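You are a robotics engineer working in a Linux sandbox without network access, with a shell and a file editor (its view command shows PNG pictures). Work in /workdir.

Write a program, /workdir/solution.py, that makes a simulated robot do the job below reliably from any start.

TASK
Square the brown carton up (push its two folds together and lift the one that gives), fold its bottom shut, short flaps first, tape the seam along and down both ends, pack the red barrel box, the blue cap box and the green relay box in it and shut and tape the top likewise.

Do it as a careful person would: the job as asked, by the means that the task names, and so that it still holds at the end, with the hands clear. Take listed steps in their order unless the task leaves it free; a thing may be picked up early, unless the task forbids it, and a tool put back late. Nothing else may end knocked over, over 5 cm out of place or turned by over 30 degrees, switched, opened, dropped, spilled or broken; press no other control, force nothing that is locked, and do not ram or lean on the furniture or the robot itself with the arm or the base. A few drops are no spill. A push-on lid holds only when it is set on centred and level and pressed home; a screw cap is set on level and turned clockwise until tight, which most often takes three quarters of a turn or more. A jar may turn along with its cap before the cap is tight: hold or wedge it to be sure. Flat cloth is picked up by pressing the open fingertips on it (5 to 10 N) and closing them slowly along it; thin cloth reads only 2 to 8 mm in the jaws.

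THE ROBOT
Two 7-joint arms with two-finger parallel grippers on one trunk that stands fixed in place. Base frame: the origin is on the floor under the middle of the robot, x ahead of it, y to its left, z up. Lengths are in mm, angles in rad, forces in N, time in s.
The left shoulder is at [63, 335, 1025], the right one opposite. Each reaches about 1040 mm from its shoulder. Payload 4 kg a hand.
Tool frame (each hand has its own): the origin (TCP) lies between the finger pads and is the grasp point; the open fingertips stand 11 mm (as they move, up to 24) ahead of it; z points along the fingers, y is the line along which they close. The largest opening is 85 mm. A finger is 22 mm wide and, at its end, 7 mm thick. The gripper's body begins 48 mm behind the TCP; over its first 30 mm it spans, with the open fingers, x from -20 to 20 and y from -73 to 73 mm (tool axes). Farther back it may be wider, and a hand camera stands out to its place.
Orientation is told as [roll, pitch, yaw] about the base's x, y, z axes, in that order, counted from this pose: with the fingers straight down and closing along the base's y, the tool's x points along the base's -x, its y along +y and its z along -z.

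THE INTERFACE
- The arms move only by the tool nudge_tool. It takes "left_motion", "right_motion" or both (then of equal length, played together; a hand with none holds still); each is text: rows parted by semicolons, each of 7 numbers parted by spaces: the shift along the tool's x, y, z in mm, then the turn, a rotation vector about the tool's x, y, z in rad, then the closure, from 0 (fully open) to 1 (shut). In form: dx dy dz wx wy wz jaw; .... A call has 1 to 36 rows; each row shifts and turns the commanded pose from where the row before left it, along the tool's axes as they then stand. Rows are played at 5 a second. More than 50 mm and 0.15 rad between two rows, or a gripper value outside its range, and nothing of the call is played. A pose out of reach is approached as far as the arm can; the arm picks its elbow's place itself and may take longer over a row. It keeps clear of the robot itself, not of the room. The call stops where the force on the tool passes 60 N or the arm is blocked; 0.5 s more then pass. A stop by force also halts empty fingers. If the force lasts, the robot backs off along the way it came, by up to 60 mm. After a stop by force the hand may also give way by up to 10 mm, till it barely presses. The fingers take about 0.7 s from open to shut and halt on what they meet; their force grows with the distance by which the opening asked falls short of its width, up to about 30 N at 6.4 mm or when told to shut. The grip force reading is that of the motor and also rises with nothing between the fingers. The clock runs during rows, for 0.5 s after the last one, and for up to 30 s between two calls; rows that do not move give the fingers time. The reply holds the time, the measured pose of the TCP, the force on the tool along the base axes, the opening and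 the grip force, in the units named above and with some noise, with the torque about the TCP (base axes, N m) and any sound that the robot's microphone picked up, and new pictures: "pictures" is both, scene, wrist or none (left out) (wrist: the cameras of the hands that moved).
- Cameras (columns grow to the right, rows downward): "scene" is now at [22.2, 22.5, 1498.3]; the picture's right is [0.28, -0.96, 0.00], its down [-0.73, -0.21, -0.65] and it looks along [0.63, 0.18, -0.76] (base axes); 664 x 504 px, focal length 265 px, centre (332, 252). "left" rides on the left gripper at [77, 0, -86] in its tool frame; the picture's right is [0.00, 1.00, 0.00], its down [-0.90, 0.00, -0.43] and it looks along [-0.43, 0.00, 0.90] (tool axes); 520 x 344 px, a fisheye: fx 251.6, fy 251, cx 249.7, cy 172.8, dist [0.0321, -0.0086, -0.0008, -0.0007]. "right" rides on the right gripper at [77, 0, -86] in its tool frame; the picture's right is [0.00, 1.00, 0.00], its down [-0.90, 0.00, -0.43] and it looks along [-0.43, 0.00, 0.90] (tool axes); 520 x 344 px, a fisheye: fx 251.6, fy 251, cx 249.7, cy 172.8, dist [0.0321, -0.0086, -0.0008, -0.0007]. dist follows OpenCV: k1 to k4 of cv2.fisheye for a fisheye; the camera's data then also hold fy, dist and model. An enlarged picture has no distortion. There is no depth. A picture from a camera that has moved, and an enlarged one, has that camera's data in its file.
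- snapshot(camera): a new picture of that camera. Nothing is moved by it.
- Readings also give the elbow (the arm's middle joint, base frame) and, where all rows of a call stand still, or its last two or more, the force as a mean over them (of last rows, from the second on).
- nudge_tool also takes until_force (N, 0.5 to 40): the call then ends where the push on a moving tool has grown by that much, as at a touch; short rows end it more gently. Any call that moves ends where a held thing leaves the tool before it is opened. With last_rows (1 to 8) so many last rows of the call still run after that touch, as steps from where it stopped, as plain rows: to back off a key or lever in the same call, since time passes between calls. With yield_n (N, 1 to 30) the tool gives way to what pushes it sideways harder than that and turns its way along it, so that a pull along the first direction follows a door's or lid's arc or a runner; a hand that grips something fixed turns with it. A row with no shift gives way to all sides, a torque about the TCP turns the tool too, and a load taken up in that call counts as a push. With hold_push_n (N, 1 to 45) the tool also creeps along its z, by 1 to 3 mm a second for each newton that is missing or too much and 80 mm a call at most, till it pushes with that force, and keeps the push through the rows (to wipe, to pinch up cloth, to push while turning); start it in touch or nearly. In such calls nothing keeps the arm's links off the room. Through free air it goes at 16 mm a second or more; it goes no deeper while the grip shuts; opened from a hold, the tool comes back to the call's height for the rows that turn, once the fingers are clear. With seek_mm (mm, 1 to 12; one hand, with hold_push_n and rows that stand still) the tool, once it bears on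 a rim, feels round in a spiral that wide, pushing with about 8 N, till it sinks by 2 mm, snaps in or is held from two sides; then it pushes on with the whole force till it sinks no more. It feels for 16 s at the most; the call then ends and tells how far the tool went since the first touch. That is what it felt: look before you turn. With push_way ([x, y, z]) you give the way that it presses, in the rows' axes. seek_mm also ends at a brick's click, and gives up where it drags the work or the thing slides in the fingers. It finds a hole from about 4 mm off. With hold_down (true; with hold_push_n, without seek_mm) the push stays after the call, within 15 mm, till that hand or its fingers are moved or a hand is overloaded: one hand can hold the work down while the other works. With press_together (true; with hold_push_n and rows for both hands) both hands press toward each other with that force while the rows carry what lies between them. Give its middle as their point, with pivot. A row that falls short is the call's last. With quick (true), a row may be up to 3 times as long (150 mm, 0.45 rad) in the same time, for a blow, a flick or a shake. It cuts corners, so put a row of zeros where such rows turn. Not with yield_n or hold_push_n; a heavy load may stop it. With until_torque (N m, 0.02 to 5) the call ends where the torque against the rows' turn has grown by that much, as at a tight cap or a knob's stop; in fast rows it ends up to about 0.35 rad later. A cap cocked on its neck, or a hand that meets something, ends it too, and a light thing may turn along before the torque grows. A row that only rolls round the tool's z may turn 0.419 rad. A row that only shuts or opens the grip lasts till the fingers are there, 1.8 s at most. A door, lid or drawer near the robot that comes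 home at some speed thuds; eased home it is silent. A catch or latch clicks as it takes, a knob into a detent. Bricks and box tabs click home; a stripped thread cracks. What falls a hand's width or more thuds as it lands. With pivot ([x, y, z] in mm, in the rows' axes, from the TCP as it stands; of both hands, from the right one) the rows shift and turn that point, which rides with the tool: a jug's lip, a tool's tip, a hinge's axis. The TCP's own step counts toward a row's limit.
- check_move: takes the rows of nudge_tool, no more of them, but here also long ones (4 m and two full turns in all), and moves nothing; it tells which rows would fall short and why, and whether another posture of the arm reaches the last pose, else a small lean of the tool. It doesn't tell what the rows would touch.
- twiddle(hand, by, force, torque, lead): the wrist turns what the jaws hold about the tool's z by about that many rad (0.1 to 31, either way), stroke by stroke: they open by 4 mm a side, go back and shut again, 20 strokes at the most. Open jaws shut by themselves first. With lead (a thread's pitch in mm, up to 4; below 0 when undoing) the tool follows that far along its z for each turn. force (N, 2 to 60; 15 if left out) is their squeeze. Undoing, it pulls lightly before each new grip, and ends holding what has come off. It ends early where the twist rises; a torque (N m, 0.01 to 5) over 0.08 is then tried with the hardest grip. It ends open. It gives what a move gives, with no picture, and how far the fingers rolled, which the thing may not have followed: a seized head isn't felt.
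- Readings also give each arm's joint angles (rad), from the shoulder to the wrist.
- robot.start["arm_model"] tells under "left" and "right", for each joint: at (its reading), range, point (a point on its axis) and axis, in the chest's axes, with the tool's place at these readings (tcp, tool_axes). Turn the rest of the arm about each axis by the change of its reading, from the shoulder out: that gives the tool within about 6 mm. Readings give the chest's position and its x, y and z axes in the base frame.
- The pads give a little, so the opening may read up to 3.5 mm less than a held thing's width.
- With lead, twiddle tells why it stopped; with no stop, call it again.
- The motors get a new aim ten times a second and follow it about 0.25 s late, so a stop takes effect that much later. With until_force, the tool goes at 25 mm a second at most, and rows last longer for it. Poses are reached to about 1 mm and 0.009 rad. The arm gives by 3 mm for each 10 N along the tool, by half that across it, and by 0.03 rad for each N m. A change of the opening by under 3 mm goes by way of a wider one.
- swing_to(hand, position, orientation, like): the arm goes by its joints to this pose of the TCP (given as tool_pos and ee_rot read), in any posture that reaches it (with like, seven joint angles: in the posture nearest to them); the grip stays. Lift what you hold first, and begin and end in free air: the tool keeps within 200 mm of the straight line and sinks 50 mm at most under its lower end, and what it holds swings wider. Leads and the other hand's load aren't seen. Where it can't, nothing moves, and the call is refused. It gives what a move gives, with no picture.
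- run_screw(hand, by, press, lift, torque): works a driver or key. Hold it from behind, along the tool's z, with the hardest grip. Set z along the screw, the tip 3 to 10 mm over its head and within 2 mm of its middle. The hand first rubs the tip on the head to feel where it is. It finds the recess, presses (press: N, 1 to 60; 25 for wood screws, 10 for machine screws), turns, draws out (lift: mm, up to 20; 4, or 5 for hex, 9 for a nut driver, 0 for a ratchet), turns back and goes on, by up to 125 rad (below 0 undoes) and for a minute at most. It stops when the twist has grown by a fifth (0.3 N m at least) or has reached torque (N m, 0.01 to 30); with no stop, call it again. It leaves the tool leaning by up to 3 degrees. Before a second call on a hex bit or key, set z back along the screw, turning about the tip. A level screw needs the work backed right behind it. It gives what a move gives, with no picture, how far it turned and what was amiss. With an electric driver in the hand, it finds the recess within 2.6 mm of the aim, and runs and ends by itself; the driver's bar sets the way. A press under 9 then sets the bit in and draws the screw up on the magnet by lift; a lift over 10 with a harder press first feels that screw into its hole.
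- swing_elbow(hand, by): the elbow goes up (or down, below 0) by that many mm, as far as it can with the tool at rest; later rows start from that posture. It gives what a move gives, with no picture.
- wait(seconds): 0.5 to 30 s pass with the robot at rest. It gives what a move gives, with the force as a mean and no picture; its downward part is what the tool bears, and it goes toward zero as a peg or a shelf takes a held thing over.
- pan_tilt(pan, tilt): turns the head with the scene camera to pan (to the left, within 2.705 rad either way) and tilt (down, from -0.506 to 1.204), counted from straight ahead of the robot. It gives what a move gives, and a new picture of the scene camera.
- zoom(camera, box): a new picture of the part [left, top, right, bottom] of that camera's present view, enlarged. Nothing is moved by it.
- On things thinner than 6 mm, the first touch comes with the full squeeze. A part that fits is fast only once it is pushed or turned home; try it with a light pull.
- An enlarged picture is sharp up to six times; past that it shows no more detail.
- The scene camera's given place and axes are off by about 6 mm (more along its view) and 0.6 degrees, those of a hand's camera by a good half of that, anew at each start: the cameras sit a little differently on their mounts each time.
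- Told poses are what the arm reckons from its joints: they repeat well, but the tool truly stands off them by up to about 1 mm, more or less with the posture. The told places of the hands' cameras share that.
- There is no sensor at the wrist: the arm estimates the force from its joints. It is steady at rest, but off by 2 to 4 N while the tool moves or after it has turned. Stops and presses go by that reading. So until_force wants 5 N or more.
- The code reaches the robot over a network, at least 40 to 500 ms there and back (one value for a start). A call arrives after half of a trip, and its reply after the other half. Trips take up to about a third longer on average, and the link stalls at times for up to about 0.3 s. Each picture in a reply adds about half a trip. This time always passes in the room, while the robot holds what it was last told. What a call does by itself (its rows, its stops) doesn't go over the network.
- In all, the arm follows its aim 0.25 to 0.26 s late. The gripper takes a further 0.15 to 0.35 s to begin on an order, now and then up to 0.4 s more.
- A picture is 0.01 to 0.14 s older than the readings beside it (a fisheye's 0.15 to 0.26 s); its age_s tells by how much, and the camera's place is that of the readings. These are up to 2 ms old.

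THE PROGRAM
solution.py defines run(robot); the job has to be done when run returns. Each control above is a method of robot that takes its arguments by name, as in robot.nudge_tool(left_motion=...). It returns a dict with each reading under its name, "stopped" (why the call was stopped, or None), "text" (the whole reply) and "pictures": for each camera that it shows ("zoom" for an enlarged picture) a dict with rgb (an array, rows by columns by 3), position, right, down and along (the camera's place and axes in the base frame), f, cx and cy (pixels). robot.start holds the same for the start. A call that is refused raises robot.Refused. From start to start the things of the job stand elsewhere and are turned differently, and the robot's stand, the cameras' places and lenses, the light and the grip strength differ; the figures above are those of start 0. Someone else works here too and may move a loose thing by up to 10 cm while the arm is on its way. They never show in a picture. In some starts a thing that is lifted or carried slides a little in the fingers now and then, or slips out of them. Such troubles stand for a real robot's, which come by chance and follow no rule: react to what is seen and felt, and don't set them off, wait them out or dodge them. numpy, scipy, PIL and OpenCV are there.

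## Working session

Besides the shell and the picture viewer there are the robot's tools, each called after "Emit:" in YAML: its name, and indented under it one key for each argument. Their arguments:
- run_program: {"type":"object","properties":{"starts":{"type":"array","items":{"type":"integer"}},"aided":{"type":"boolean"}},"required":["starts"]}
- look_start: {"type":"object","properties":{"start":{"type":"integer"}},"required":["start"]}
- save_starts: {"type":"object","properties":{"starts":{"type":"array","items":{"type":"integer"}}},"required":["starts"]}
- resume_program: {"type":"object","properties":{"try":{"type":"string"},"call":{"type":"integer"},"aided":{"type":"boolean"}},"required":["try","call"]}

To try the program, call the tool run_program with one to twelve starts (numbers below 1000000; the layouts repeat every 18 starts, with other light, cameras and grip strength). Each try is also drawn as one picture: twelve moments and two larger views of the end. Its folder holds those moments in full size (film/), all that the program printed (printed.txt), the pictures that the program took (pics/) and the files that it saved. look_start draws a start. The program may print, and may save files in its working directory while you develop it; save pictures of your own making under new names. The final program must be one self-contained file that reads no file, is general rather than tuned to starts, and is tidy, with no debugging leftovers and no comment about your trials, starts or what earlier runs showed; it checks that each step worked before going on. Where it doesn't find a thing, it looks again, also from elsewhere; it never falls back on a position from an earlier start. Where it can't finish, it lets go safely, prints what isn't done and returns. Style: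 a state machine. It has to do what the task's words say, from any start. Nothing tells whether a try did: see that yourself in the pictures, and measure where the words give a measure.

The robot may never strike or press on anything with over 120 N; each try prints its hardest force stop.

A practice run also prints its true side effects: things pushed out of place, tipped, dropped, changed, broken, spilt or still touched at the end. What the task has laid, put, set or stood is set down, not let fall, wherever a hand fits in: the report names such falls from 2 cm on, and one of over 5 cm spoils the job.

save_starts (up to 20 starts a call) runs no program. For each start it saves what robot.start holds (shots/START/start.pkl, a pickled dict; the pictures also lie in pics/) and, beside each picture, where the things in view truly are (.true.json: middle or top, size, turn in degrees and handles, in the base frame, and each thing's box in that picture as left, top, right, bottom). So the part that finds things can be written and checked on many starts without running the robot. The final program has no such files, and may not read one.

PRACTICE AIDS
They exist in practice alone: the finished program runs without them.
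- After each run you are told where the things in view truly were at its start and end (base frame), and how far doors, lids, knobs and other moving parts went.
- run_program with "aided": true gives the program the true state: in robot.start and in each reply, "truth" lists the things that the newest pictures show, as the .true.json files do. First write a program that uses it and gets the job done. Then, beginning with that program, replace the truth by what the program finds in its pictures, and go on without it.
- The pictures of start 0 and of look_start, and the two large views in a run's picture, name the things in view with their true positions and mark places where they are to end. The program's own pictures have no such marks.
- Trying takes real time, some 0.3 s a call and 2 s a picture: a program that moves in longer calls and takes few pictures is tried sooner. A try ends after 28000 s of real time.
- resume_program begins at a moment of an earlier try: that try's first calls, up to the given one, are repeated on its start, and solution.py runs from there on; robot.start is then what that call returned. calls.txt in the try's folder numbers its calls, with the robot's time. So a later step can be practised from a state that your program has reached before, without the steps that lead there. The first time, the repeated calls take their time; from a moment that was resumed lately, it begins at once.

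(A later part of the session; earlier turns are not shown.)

```bash
cd /workdir && ls -la . src dev
```

```text
.:
total 52
drwxr-xr-x  8 agent agent  4096 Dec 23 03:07 .
drwxr-xr-x 22 root  root   4096 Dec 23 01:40 ..
drwxr-xr-x  2 agent agent  4096 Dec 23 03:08 dev
drwxr-xr-x  2 agent agent  4096 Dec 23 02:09 pics
drwxr-xr-x 43 agent agent  4096 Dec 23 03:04 runs
drwxr-xr-x 20 agent agent  4096 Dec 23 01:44 shots
-rw-r--r--  1 agent agent 18731 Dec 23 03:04 solution.py
drwxr-xr-x  2 agent agent  4096 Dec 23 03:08 src
drwxr-xr-x  3 agent agent  4096 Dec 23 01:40 start0

dev:
total 92
drwxr-xr-x 2 agent agent  4096 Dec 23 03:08 .
drwxr-xr-x 8 agent agent  4096 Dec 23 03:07 ..
-rwxr-xr-x 1 agent agent   535 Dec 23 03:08 build.sh
-rw-r--r-- 1 agent agent   252 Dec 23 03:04 e1.py
-rw-r--r-- 1 agent agent  1496 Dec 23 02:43 e_tape.py
-rw-r--r-- 1 agent agent  2875 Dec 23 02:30 fake.py
-rw-r--r-- 1 agent agent  2923 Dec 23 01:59 kin.py
-rw-r--r-- 1 agent agent 11291 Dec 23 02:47 lib.py
-rw-r--r-- 1 agent agent   289 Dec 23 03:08 main.py
-rw-r--r-- 1 agent agent   773 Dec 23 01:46 mont.py
-rwxr-xr-x 1 agent agent   308 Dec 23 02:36 show.sh
-rw-r--r-- 1 agent agent  4647 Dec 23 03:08 sim.py
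-rw-r--r-- 1 agent agent  7188 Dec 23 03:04 steps.py
-rw-r--r-- 1 agent agent  3384 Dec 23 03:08 stub.py
-rw-r--r-- 1 agent agent   442 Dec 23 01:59 t1.py
-rw-r--r-- 1 agent agent  1511 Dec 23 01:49 vis.py

src:
total 48
drwxr-xr-x 2 agent agent  4096 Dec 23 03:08 .
drwxr-xr-x 8 agent agent  4096 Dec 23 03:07 ..
-rw-r--r-- 1 agent agent  2712 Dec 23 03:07 a_base.py
-rw-r--r-- 1 agent agent  9390 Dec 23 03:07 b_rig.py
-rw-r--r-- 1 agent agent  1378 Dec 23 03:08 c_model.py
-rw-r--r-- 1 agent agent 17027 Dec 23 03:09 d_job.py
```

```bash
cd /workdir && cat src/a_base.py src/b_rig.py src/c_model.py
```

```text
"""Square a flat carton, tape its bottom, pack three boxes and tape its top.

The job is a state machine (class Job). Rig moves the arms, and Eyes finds
things by fitting their outlines to the pictures. Lengths are in mm and, but
for joint readings, angles are in degrees.
"""
import re
from typing import NamedTuple

import cv2
import numpy as np
from scipy.spatial.transform import Rotation

HANDS = ('left', 'right')
SIDE = {'left': 1, 'right': -1}
TABLE = 740.0
SHUT = 1.0

# The carton, from the middle of its tube to the mid-planes of its panels.
HALF_LENGTH, HALF_WIDTH = 111.6, 76.6
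SHORT_HINGE, LONG_HINGE = 44.0, 48.0
FLAP = 76.0
SKIN = 1.6
CREASE_TIME = 12  # seconds for which a fold is held so that it takes a set

BOXES = {'red': (128, 45, 30), 'green': (76, 46, 33), 'blue': (86, 45, 36)}


def vec(*values):
    return np.array(values, float)


def sind(angle):
    return np.sin(np.radians(angle))


def cosd(angle):
    return np.cos(np.radians(angle))


def unit(v):
    return np.asarray(v, float) / np.linalg.norm(v)


def wrap(angle, period=360):
    return (angle + period / 2) % period - period / 2


def turn(axis, angle):
    return Rotation.from_rotvec(np.radians(angle) * axis).as_matrix()


def blend(first, last, t):
    """The orientation that lies the fraction t of the way between two."""
    between = Rotation.from_matrix(last @ first.T).as_rotvec()
    return Rotation.from_rotvec(between * t).as_matrix() @ first


def axes(z, x):
    """The orientation with this z axis and its x axis nearest to x."""
    z = unit(z)
    x = unit(x - z * (x @ z))
    return np.column_stack([x, np.cross(z, x), z])


AHEAD, LEFT, UP = np.eye(3)
NEUTRAL = axes(-UP, -AHEAD)

# The tape gun, in axes that have x toward its roller and z up as it lies.
GUN_ROLLER = vec(141.5, -50.5, 0)
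GUN_ROLL = vec(37, 7.5, 0)
GUN_GRIP = vec(-47, -17, 4)
GUN_HALF_WIDTH = 29.0
ROLLER_RADIUS, ROLL_RADIUS = 12.0, 55.0
GUN_HAND = turn(LEFT, 18) @ axes(-UP, AHEAD)
GUN_UPRIGHT = np.column_stack([-UP, AHEAD, -LEFT])


class Trouble(Exception):
    """A step did not work."""


class Pose(NamedTuple):
    """A hand's grasp point, orientation and closure."""
    p: np.ndarray
    R: np.ndarray
    jaw: float

    def moved(self, shift):
        return self._replace(p=self.p + shift)

    def gripping(self, jaw):
        return self._replace(jaw=jaw)


def reach_of_tips(jaw):
    """How far the fingertips stand ahead of the grasp point."""
    return np.interp(jaw, (0, .18, .35, .6, 1), (11, 16.3, 20, 23, 24))


def tips_at(point, R, jaw, edge=0):
    """The pose with the fingertips, or their edge toward tool x, at a point."""
    return Pose(point - R @ vec(11 * edge, 0, reach_of_tips(jaw)), R, jaw)


class Arm:
    """The kinematics of one arm, to foresee the postures of a move."""

    UPPER, FORE, HAND = 421.0, 314.3, 309.5

    def __init__(self, hand, start):
        model, chest = start['arm_model'][hand], vec(*start['chest position'])
        self.side = SIDE[hand]
        self.at = np.array(model['at'])
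        self.limits = np.array(model['range']).T
        self.points = np.array(model['point']) + chest
        self.axes = np.array([unit(a) for a in model['axis']])
        self.tcp = np.array(model['tcp']) + chest
        self.R = Rotation.from_matrix(np.array(model['tool_axes']).T).as_matrix()
        self.shoulder = chest + vec(60, 335 * self.side, 0)

    def forward(self, q):
        """The tool's place and orientation, and the joints' points and axes."""
        steps = Rotation.from_rotvec(self.axes * (q - self.at)[:, None]).as_matrix()
        R, shift, points, directions = np.eye(3), np.zeros(3), [], []
        for point, axis, step in zip(self.points, self.axes, steps):
            points.append(R @ point + shift)
            directions.append(R @ axis)
            shift = shift + R @ (point - step @ point)
            R = R @ step
        return R @ self.tcp + shift, R @ self.R, np.array(points), np.array(directions)

    def follow(self, q, pose):
        """The joints after the least move to a pose; None if it is out of reach."""
        for _ in range(30):
            p, R, points, directions = self.forward(q)
            error = np.r_[(pose.p - p) / 300, Rotation.from_matrix(pose.R @ R.T).as_rotvec()]
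            size = np.linalg.norm(error)
            if size < 1e-3:
                break
            J = np.vstack([np.cross(directions, p - points).T / 300, directions.T])
            step = np.linalg.solve(J @ J.T + 1e-3 * np.eye(6), error * min(1, .3 / size))
            q = np.clip(q + J.T @ step, *self.limits)
        return q if size < .02 else None

    def swivel(self, q):
        """How far the elbow leans outward from its highest place."""
        points = self.forward(q)[2]
        along = unit(points[5] - points[1])
        up, elbow = unit(UP - along * along[2]), points[3] - points[1]
        return np.degrees(np.arctan2(self.side * np.cross(up, along) @ elbow, up @ elbow))

    def stretch(self, pose):
        """The distance from the shoulder to the wrist."""
        return np.linalg.norm(pose.p - self.HAND * pose.R[:, 2] - self.shoulder)

    def posture(self, pose):
        """The joints for a pose with the elbow at its highest."""
        wrist = pose.p - self.HAND * pose.R[:, 2] - self.shoulder
        along, span = unit(wrist), np.clip(np.linalg.norm(wrist), 244, 733)
        foot = (self.UPPER ** 2 - self.FORE ** 2 + span ** 2) / (2 * span)
        elbow = foot * along + np.sqrt(self.UPPER ** 2 - foot ** 2) * unit(UP - along * along[2])
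        R, q = np.eye(3), []
        for link in (elbow, wrist - elbow):
            x, y, z = R.T @ unit(link)
            q += [np.arctan2(y, x), np.arccos(z)]
            R = R @ Rotation.from_euler('ZY', q[-2:]).as_matrix()
        q += list(Rotation.from_matrix(R.T @ pose.R @ turn(UP, 180)).as_euler('ZYZ'))
        return np.array(q) * (-self.side, 1, self.side, 1, self.side, 1, self.side)


class Rig:
    """Moves the hands along paths given in the base frame."""

    ELBOW_OUT = {'left': 15, 'right': 25}
    ROWS = 36

    def __init__(self, robot):
        self.robot = robot
        self.reply = dict(robot.start)
        self.arms = {h: Arm(h, robot.start) for h in HANDS}
        self.aim = {h: self.measured(h, np.clip(1 - self.width(h) / 85, 0, 1)) for h in HANDS}
        self.held = {h: None for h in HANDS}  # the width of what a hand carries
        self.heard = []

    def call(self, control, **arguments):
        reply = getattr(self.robot, control)(**arguments)
        self.reply.update(reply)
        for line in reply['text'].splitlines():
            if line.startswith('heard:'):
                self.heard += line[6:].replace(',', ' ').split()
        return reply

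    def measured(self, hand, jaw=None):
        R = Rotation.from_euler('xyz', self.reply[hand + '_ee_rot']).as_matrix() @ NEUTRAL
        return Pose(vec(*self.reply[hand + '_tool_pos']), R, self.aim[hand].jaw if jaw is None else jaw)

    def joints(self, hand):
        return vec(*self.reply[hand + '_joint angles'])

    def width(self, hand):
        return self.reply[hand + '_width']

    def force(self, hand):
        return vec(*self.reply[hand + '_wrist_force'])

    def lag(self, hand):
        """How far the hand stands from where it was sent."""
        return self.measured(hand).p - self.aim[hand].p

    def wait(self, seconds):
        self.call('wait', seconds=seconds)

    def swing(self, hand, pose):
        """Go by the joints through free air, and end with the elbow high."""
        orientation = Rotation.from_matrix(pose.R @ NEUTRAL).as_euler('xyz')
        reply = self.call('swing_to', hand=hand, position=pose.p.tolist(),
                          orientation=orientation.tolist(),
                          like=self.arms[hand].posture(pose).tolist())
        if reply['stopped']:
            self.aim = {h: self.measured(h) for h in HANDS}
            raise Trouble(reply['stopped'])
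        self.aim[hand] = pose.gripping(self.aim[hand].jaw)
        if pose.jaw != self.aim[hand].jaw:
            self.go(hand, pose)

    def go(self, hand, *poses, **options):
        return self.move({hand: poses}, **options)

    def both(self, path_of, **options):
        """Move the hands together, each along path_of(hand)."""
        return self.move({h: path_of(h) for h in HANDS}, **options)

    def move(self, paths, step=30, touch=None):
        """Pass through the poses at step mm a row; True if a touch ended the move."""
        rows = self.subdivide(paths, step)
        options = {} if touch is None else {'until_force': touch}
        while any(rows.values()):
            count, lift = self.foresee(rows)
            motions = {h + '_motion': self.text(self.aim[h], r[:count]) for h, r in rows.items()}
            stopped = self.call('nudge_tool', **motions, **options)['stopped']
            if stopped:
                count = self.row_of(stopped)
                self.aim = {h: self.measured(h, rows[h][count - 1].jaw if h in rows else None)
                            for h in HANDS}
                self.check_loads()
                if 'left the tool' not in stopped:
                    if touch is None:
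                        raise Trouble(stopped)
                    return True
                # Fingertips that only pressed on something have come off it.
                rows = self.subdivide({h: r[count - 1:] for h, r in rows.items()}, step + 1)
                continue
            self.aim.update({h: r[count - 1] for h, r in rows.items()})
            self.check_loads()
            rows = {h: r[count:] for h, r in rows.items()}
            for hand in lift:
                self.call('swing_elbow', hand=hand, by=150)
        for hand in paths:
            if np.linalg.norm(self.lag(hand)) > 12 + np.linalg.norm(self.force(hand)):
                raise Trouble(f'the {hand} hand fell short of its pose')
        return False

    def check_loads(self):
        for hand, width in self.held.items():
            if width is not None and self.width(hand) < width / 2:
                self.held[hand] = None
                raise Trouble(f'the load slipped out of the {hand} hand')

    def subdivide(self, paths, step):
        """Cut paths of equal length into rows short enough to be played."""
        rows, last = {h: [] for h in paths}, dict(self.aim)
        for poses in zip(*paths.values()):
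            goal = dict(zip(paths, poses))
            count = 1 + int(max(
                max(np.linalg.norm(b.p - last[h].p) / step,
                    Rotation.from_matrix(last[h].R.T @ b.R).magnitude() / .14)
                for h, b in goal.items()))
            for h, b in goal.items():
                a = last[h]
                rows[h] += [Pose(a.p + (b.p - a.p) * t, blend(a.R, b.R, t), b.jaw)
                            for t in np.arange(1, count + 1) / count]
            last = goal
        return rows

    def foresee(self, rows):
        """How many rows to play now, and which elbows to raise after them."""
        count, lift = self.ROWS, []
        for hand, poses in rows.items():
            arm, q = self.arms[hand], self.joints(hand)
            count = min(count, len(poses))
            for k, pose in enumerate(poses[:count]):
                q = arm.follow(q, pose)
                if q is None and k == 0:
                    raise Trouble(f'a pose is out of reach of the {hand} arm')
                if k > 0 and (q is None or arm.swivel(q) > self.ELBOW_OUT[hand]):
                    count, lift = k, [hand]
                    break
        return count, lift

    @staticmethod
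    def text(last, poses):
        rows = []
        for pose in poses:
            shift = last.R.T @ (pose.p - last.p)
            twist = Rotation.from_matrix(last.R.T @ pose.R).as_rotvec()
            rows.append(' '.join(f'{v:.5f}' for v in (*shift, *twist, pose.jaw)))
            last = pose
        return ';'.join(rows)

    @staticmethod
    def row_of(stopped):
        found = re.search(r'row (\d+)', stopped)
        return int(found.group(1)) if found else 1


class Carton(NamedTuple):
    """Where the carton is and what shape it has."""
    stance: str  # flat, lying, inverted (bottom up), on end or upright
    place: np.ndarray  # on the table, under its middle; if flat, that of its lowest long wall
    yaw: float  # the direction of its long walls
    shear: float = 0
    spread: float = 0  # how far the upper long flaps lean outward

    def heading(self):
        """How far it is turned from standing square to the robot."""
        return wrap(self.yaw, 90)

    def extent(self):
        """Its half sizes ahead, to the left and downward."""
        length, width, tube = HALF_LENGTH + SKIN, HALF_WIDTH + SKIN, LONG_HINGE + FLAP
        return vec(*{'lying': (tube, length, width), 'inverted': (length, width, tube),
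                     'on end': (LONG_HINGE + SKIN, width, length),
                     'upright': (length, width, LONG_HINGE + SKIN)}[self.stance])

    def frame(self):
        return turn(UP, self.yaw)

    def across(self):
        return vec(sind(self.shear), cosd(self.shear), 0)

    def point(self, x, y, z):
        """A point given along, across and up from the middle of the standing tube."""
        return self.place + self.frame() @ vec(x, y, z + self.extent()[2])

    def toward(self, other, t):
        return Carton(self.stance, *(a + (b - a) * t for a, b in zip(self[1:], other[1:])))
```

```bash
cd /workdir && cat src/d_job.py
```

```text
def squeeze_pose(hand, centre, frame, half, roll, slant=48):
    """Both fingertips on the wall that lies half from the centre, on the hand's side."""
    inward, back = -SIDE[hand] * LEFT, turn(LEFT, roll) @ UP
    R = frame @ axes(inward * cosd(slant) - back * sind(slant), -back)
    return tips_at(centre - frame @ inward * half, R, .18, edge=-1)


def gun_pose(roller, gun):
    """The hand that holds the gun so turned with its roller at this place."""
    return Pose(roller + gun @ (GUN_GRIP - GUN_ROLLER), gun @ GUN_HAND, SHUT)


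class Job:
    """The state machine: each state does one step and names the next."""

    def __init__(self, robot):
        self.rig = Rig(robot)
        self.eyes = Eyes(self.rig)
        self.carton = None
        self.packed = []

    def park(self, *hands):
        for hand in hands or HANDS:
            self.rise(hand, 260)
            self.rig.swing(hand, Pose(vec(430, 330 * SIDE[hand], TABLE + 300), axes(-UP, AHEAD), 0))

    def rise(self, hand, height):
        aim = self.rig.aim[hand]
        if aim.p[2] < TABLE + height - 5:
            self.rig.go(hand, aim.moved(UP * (TABLE + height - aim.p[2])))

    def survey(self):
        self.park()
        self.edge = self.eyes.table_edge()
        self.carton = self.eyes.carton(Carton('flat', vec(0, 0, TABLE), 90))
        self.gun = self.eyes.gun()
        self.spot = vec(max(self.edge + 135, 490), self.gun[0][1] + 378, TABLE)
        self.tape_spot = vec(self.edge + 135, self.spot[1], TABLE)
        self.tape_yaw = np.clip((500 - self.tape_spot[0]) / 5.5, 0, 30)
        return self.lay_out

    def lay_out(self):
        """Slide the flat carton to where both hands have room at its folds."""
        rig, flat = self.rig, self.carton

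        def pose(hand, t, height):
            frame = turn(UP, (flat.yaw - 90) * (1 - t))
            middle = flat.place + (self.spot - flat.place) * t
            tip = middle + frame @ vec(0, 150 * SIDE[hand] - 75, height - SIDE[hand])
            return tips_at(tip, frame @ axes(-UP, SIDE[hand] * LEFT), .35)

        for hand in HANDS:
            rig.swing(hand, pose(hand, 0, 160))
        rig.both(lambda h: [pose(h, 0, 25)])
        rig.both(lambda h: [pose(h, 0, 4)], step=5)
        rig.both(lambda h: [pose(h, t, 4) for t in np.linspace(0, 1, 6)], step=12)
        rig.both(lambda h: [pose(h, 1, 100)])
        self.carton = self.eyes.carton(Carton('flat', self.spot, 90))
        return self.square

    def square(self):
        """Push the folds together, lift the one that gives, and take the tube between the hands."""
        rig, place = self.rig, self.carton.place
        frame = turn(UP, self.carton.yaw - 90)

        def at_fold(hand, angle, push=0):
            if hand == 'right':
                tip = vec(-12, push - 110 - 150 * cosd(angle) - 3.2 * sind(angle),
                          150 * sind(angle) - 4.2 - np.clip(angle - 40, 0, 22))
                return tips_at(place + frame @ tip, frame @ axes(-UP, -LEFT), .35, edge=-1)
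            lean = np.interp(angle, (45, 60, 75, 88), (0, 5, 15, 28))
            tip = vec(0, 110 + 3.2 * sind(angle) - push, 1 + 22 * sind(lean))
            return tips_at(place + frame @ tip, frame @ turn(AHEAD, -lean) @ axes(-UP, LEFT), .35, edge=-1)

        centre = place + HALF_WIDTH * UP
        side = squeeze_pose('left', centre, frame, HALF_LENGTH + SKIN, -45)

        def on_wall(angle, gap=1):
            return side.moved(frame @ (turn(AHEAD, 90 - angle) @ vec(0, gap, 48) - 48 * UP))

        for hand in HANDS:
            rig.swing(hand, at_fold(hand, 2, -9).moved(100 * UP))
        rig.both(lambda h: [at_fold(h, 2, -9)], step=15)
        rig.both(lambda h: [at_fold(h, 2, 20).moved(-1.5 * UP)], step=5)
        arc = ((6, 20), (12, 16), (20, 10), (30, 5), (45, 2), (60, 0), (75, 0), (88, 0))
        rig.both(lambda h: [at_fold(h, *point) for point in arc], step=8)
        rig.wait(CREASE_TIME)
        # Half open, the tube stands by itself while the left hand moves up its wall.
        rig.both(lambda h: [at_fold(h, angle) for angle in (75, 60, 46)], step=8)
        rig.go('left', at_fold('left', 46, -8).moved(15 * UP), at_fold('left', 46, -8).moved(170 * UP))
        self.eyes.note('half')
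        rig.swing('left', on_wall(46, 30).moved(130 * UP))
        rig.go('left', on_wall(46, 30), on_wall(46), step=12)
        angles = (53, 60, 68, 75, 82, 88)
        rig.move({'left': [on_wall(a) for a in angles], 'right': [at_fold('right', a) for a in angles]}, step=8)
        self.eyes.note('again')
        rig.go('right', squeeze_pose('right', centre + 35 * UP, frame, HALF_LENGTH + SKIN + 1, 0, 70),
               squeeze_pose('right', centre, frame, HALF_LENGTH + SKIN, -45), step=10)
        self.eyes.note('squeeze')
        self.tumble(Carton('lying', place, self.carton.yaw), Carton('inverted', self.spot, 90), -45)
        return self.true_up

    def tumble(self, first, last, roll):
        """Squeeze the carton between the hands, give it a quarter turn and set it down."""
        rig, half = self.rig, first.extent()[1]

        def pose(hand, t, lift, gap):
            frame = turn(UP, first.heading() * (1 - t))
            height = first.extent() @ vec(sind(90 * t), 0, cosd(90 * t))
            centre = first.place + (last.place - first.place) * t + UP * (height + lift)
            return squeeze_pose(hand, centre, frame, half + gap, roll * (1 - 2 * t))

        rig.both(lambda h: [pose(h, 0, 0, -6)], step=5)
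        self.eyes.note('squeezed')
        rig.both(lambda h: [pose(h, t, 12, -6) for t in np.linspace(0, 1, 16)], step=15)
        self.eyes.note('turned')
        rig.both(lambda h: [pose(h, 1, -1, -6)], step=3)
        rig.both(lambda h: [pose(h, 1, 0, 25)], step=5)
        frame = np.eye(3)
        rig.both(lambda h: [squeeze_pose(h, last.place + 230 * UP, frame, half + 60, 0)])
        self.carton = last

    def true_up(self):
        """Pinch both short flaps and shear the tube past square, so that it stays square."""
        rig = self.rig
        self.park()
        seen = self.eyes.carton(self.carton._replace(shear=25))
        goal = Carton('inverted', self.spot, 90)

        def pose(hand, carton, height, jaw):
            across = -carton.frame() @ carton.across()
            lean = 25 if hand == 'left' else 0
            point = carton.point(SIDE[hand] * HALF_LENGTH, 0, SHORT_HINGE + 62 + height)
            return Pose(point, axes(across * sind(lean) - UP * cosd(lean), across), jaw)

        def shape(first, last):
            rig.both(lambda h: [pose(h, first.toward(last, t), 2, SHUT) for t in np.linspace(0, 1, 9)], step=12)

        for hand in HANDS:
            rig.swing(hand, pose(hand, seen, 100, .25))
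        rig.both(lambda h: [pose(h, seen, 0, .25)], step=15)
        rig.both(lambda h: [pose(h, seen, 0, SHUT)])
        self.eyes.note('pinched')
        past = goal._replace(yaw=90 - 20, shear=-46)
        shape(seen, past)
        rig.wait(CREASE_TIME)
        self.eyes.note('past')
        shape(past, goal)
        rig.both(lambda h: [pose(h, goal, 0, SHUT), pose(h, goal, 0, .5)])
        rig.both(lambda h: [pose(h, goal, 70, .5)])
        self.eyes.note('square')
        self.carton = goal
        return self.fold_short

    def fold_pair(self, hinge, hand_axes, start, end, radius, press=0):
        """Fold two facing flaps with shut fingertips.

        hinge and hand_axes are those of the left hand's flap, in the carton's axes;
        the right hand does the same from the opposite side.
        """
        rig, carton = self.rig, self.carton
        inward = -unit(hinge * (1, 1, 0))

        def pose(hand, angle, gap=0):
            mirror = turn(UP, 0 if hand == 'left' else 180)
            along = UP * cosd(angle) + inward * sind(angle)
            normal = UP * sind(angle) - inward * cosd(angle)
            thickness = np.abs(normal @ hand_axes) @ (11, 7, 0)
            tip = hinge + radius * along + (SKIN + thickness + gap) * normal
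            return tips_at(carton.point(*mirror @ tip), carton.frame() @ mirror @ hand_axes, SHUT)

        for hand in HANDS:
            rig.swing(hand, pose(hand, start, 40).moved(120 * UP))
        rig.both(lambda h: [pose(h, start, 40)])
        rig.both(lambda h: [pose(h, a, -press * a / end) for a in np.linspace(start, end, 14)], step=12)
        self.eyes.note('folded')
        rig.wait(CREASE_TIME)
        rig.both(lambda h: [pose(h, a) for a in np.linspace(end, end / 2, 7)] + [pose(h, end / 2).moved(120 * UP)])
        self.eyes.note('released')

    def fold_short(self):
        hinge = vec(HALF_LENGTH, 0, SHORT_HINGE)
        if self.packed:
            self.fold_pair(hinge, axes(vec(-.14, -.2, -1), LEFT), 0, 131, 52)
            return self.fold_long
        self.fold_pair(hinge, axes(vec(-.06, 0, -1), AHEAD), 0, 153, 48)
        return self.turn_to_tape

    def turn_by_flaps(self, last):
        """Pinch both long flaps and turn the carton on the table."""
        rig, first = self.rig, self.carton

        def pose(hand, t, back, jaw, spread):
            carton, side = first.toward(last, t), SIDE[hand]
            flap = carton.frame() @ turn(AHEAD, -side * spread)
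            hinge = carton.point(70 * side, HALF_WIDTH * side, LONG_HINGE)
            return Pose(hinge + flap @ UP * (62 + back), flap @ axes(-UP, AHEAD), jaw)

        for hand in HANDS:
            rig.swing(hand, pose(hand, 0, 100, .25, first.spread))
        rig.both(lambda h: [pose(h, 0, 0, .25, first.spread)], step=15)
        rig.both(lambda h: [pose(h, 0, 0, SHUT, first.spread)])
        self.eyes.note('pinched')
        rig.both(lambda h: [pose(h, t, 2, SHUT, first.spread) for t in np.linspace(0, 1, 13)], step=15)
        if last.spread != first.spread:
            bent = first.spread + 2 * (last.spread - first.spread)
            rig.both(lambda h: [pose(h, 1, 0, SHUT, a) for a in np.linspace(first.spread, bent, 6)])
            rig.wait(CREASE_TIME)
            self.eyes.note('bent')
            rig.both(lambda h: [pose(h, 1, 0, SHUT, a) for a in np.linspace(bent, last.spread, 4)])
        rig.both(lambda h: [pose(h, 1, 0, SHUT, last.spread), pose(h, 1, 0, .5, last.spread)])
        rig.both(lambda h: [pose(h, 1, 80, .5, last.spread)])
        self.eyes.note('turned')
        self.carton = last

    def turn_to_tape(self):
        self.turn_by_flaps(self.carton._replace(place=self.tape_spot, yaw=self.tape_yaw))
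        return self.fold_long

    def fold_long(self):
        self.fold_pair(vec(0, HALF_WIDTH, LONG_HINGE), axes(vec(0, -.58, -1), LEFT), -self.carton.spread, 90, 45, press=5)
        return self.take_gun

    def gun_raising(self):
        """The hand's way from the lying to the upright gun; the roller rests on the table."""
        centre, yaw = self.gun
        lying = turn(UP, yaw)
        grip, path = centre + lying @ GUN_GRIP, []
        for t in np.linspace(0, 1, 21):
            gun = blend(lying, GUN_UPRIGHT, t)
            roller = grip + gun @ (GUN_ROLLER - GUN_GRIP) + 70 * t * LEFT
            roller[2] = (TABLE - 1 + 27 * gun[2, 2] + ROLLER_RADIUS * np.sqrt(1 - min(1, gun[2, 2] ** 2))
                         + 150 * max(0, t - .7) + 3 * (t == 0))
            path.append(gun_pose(roller, gun))
        return path

    def take_gun(self):
        rig = self.rig
        self.park()
        self.gun = self.eyes.gun(self.gun)
        path = self.gun_raising()
        grasp = path[0].gripping(.4)
        rig.swing('right', grasp.moved(130 * UP))
        rig.go('right', grasp, step=15)
        rig.go('right', path[0])
        rig.held['right'] = 22
        rig.go('right', *path, step=12)
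        return self.tape

    def tape(self):
        rig = self.rig
        carton = self.carton = self.eyes.carton(self.carton)
        frame = carton.frame()
        wall = HALF_LENGTH + SKIN + ROLLER_RADIUS

        def top(x, y, z):
            return carton.point(x, y, LONG_HINGE + SKIN + z)

        def roll(x, z, lean, y=0):
            return gun_pose(top(x, y, z), frame @ turn(LEFT, lean) @ GUN_UPRIGHT)

        both_flaps = tips_at(top(-65, 0, -10), frame @ axes(vec(.35, -.35, -.87), vec(-1, 1, 0)), 0, edge=1)
        far_half = tips_at(top(50, 25, -10), frame @ axes(vec(0, -.57, -.82), LEFT), 0, edge=1)
        rig.swing('left', both_flaps.moved(140 * UP))
        rig.go('left', both_flaps.moved(70 * UP))
        rig.go('left', both_flaps, step=8)
        self.eyes.note('held')
        rig.go('right', roll(wall + 25, -40, 10, -150), roll(wall + 15, -38, 45), step=15)
        rig.go('right', roll(wall - 8, -52, 45), step=4)
        self.eyes.note('far')
        rig.go('right', roll(wall - 13, 2, 45), step=4)
        self.eyes.note('far top')
        rig.go('right', roll(wall + 2, 0, 40), roll(wall + 2, 12, 15), roll(118, 18, 0), roll(103, 18, -8), step=6)
        rig.go('right', roll(103, 6, -8), roll(10, 6, -8), step=6)
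        self.eyes.note('half')
        rig.go('right', roll(10, 11, -8))
        rig.go('left', both_flaps.moved(40 * UP), both_flaps.moved(frame @ vec(0, 110, 50)), step=15)
        rig.go('right', roll(10, 6, -8), roll(-60, 6, -8), step=6)
        rig.go('left', far_half.moved(frame @ vec(0, 40, 45)), far_half.moved(20 * UP), far_half, step=12)
        rig.go('right', roll(-104, 6, -8), step=6)
        self.eyes.note('near top')
        rig.go('right', roll(-106, 17, -8), roll(-120, 15, -50), roll(-wall - 4, 5, -72), roll(-wall - 4, -6, -72), step=6)
        rig.go('right', roll(9 - wall, -13, -72), roll(13 - wall, -48, -72), step=4)
        self.eyes.note('near')
        rig.heard.clear()
        for lean in (-50, -45, -41, -37, -33):
            rig.go('right', roll(6 - wall, -54, lean))
            if 'snap' in rig.heard:
                break
        self.eyes.note(f'cut {lean}')
        rig.go('right', roll(-wall - 30, -50, lean), roll(-wall - 30, -40, -20, -140), step=15)
        rig.go('left', far_half.moved(100 * UP), step=15)
        return self.lay_gun_down

    def lay_gun_down(self):
        rig, path = self.rig, self.gun_raising()[::-1]
        rig.go('right', *path, step=12)
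        rig.held['right'] = None
        rig.go('right', path[-1].gripping(.4))
        rig.go('right', path[-1].gripping(.4).moved(120 * UP))
        self.park()
        self.carton = self.eyes.carton(self.carton)
        self.eyes.show(self.carton.point(0, 0, 40))
        return None if self.packed else self.turn_over

    def turn_over(self):
        rig, first = self.rig, self.carton
        frame, (_, half, height) = turn(UP, first.heading()), first.extent()
        for hand in HANDS:
            rig.swing(hand, squeeze_pose(hand, first.place + 230 * UP, frame, half + 60, 0))
        rig.both(lambda h: [squeeze_pose(h, first.place + height * UP, frame, half + gap, 45) for gap in (45, 15)])
        self.tumble(first, Carton('on end' if first.stance == 'inverted' else 'upright', self.spot, 0), 45)
        self.carton = self.eyes.carton(self.carton)
        return self.turn_to_pack if self.carton.stance == 'upright' else self.turn_over

    def turn_to_pack(self):
        self.turn_by_flaps(Carton('upright', self.tape_spot, self.tape_yaw, spread=20))
        return self.pack

    def pack(self):
        rig = self.rig
        self.park()
        self.carton = self.eyes.carton(self.carton)
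        name, side = (('red', -1), ('green', 1), ('blue', 0))[len(self.packed)]
        place, yaw = self.eyes.box(name)
        length, width, height = BOXES[name]
        hand = turn(LEFT, -10) @ axes(-UP, AHEAD)
        grasp = Pose(place + UP * 30, turn(UP, wrap(yaw, 180)) @ hand, .1)
        rig.swing('left', grasp.moved(130 * UP))
        rig.go('left', grasp, step=15)
        grasp = grasp.gripping(SHUT)
        rig.go('left', grasp)
        self.eyes.note('grasped')
        rig.held['left'] = width
        frame = turn(UP, self.carton.yaw - 90)

        def inside(y, z, jaw):
            return Pose(self.carton.place + frame @ vec(0, y * side, 37.2 + z), frame @ hand, jaw)

        rig.go('left', grasp.moved(60 * UP), inside(0, 185, SHUT).moved(200 * LEFT), inside(0, 185, SHUT), step=20)
        rig.go('left', inside(0, 10, SHUT), inside(33, 8, SHUT), step=10)
        self.eyes.note('in')
        rig.go('left', inside(33, -2, SHUT), step=3)
        self.eyes.note('down')
        rig.held['left'] = None
        rig.go('left', inside(33, -1, .33))
        if side:
            rig.go('left', inside(33, 35, .33), inside(-33, 35, .33), inside(-33, 2, .33), inside(14, 2, .33), inside(0, 2, .33), step=8)
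            self.eyes.note('pushed')
        rig.go('left', inside(0, 200, .33), step=20)
        self.packed.append(name)
        if len(self.packed) == len(BOXES):
            self.park()
            self.eyes.show(self.carton.point(0, 0, 40))
            self.carton = self.eyes.carton(self.carton)
            return self.fold_short
        return self.pack

    def run(self, state):
        while state:
            self.eyes.state(self, state)
            state = state()
```

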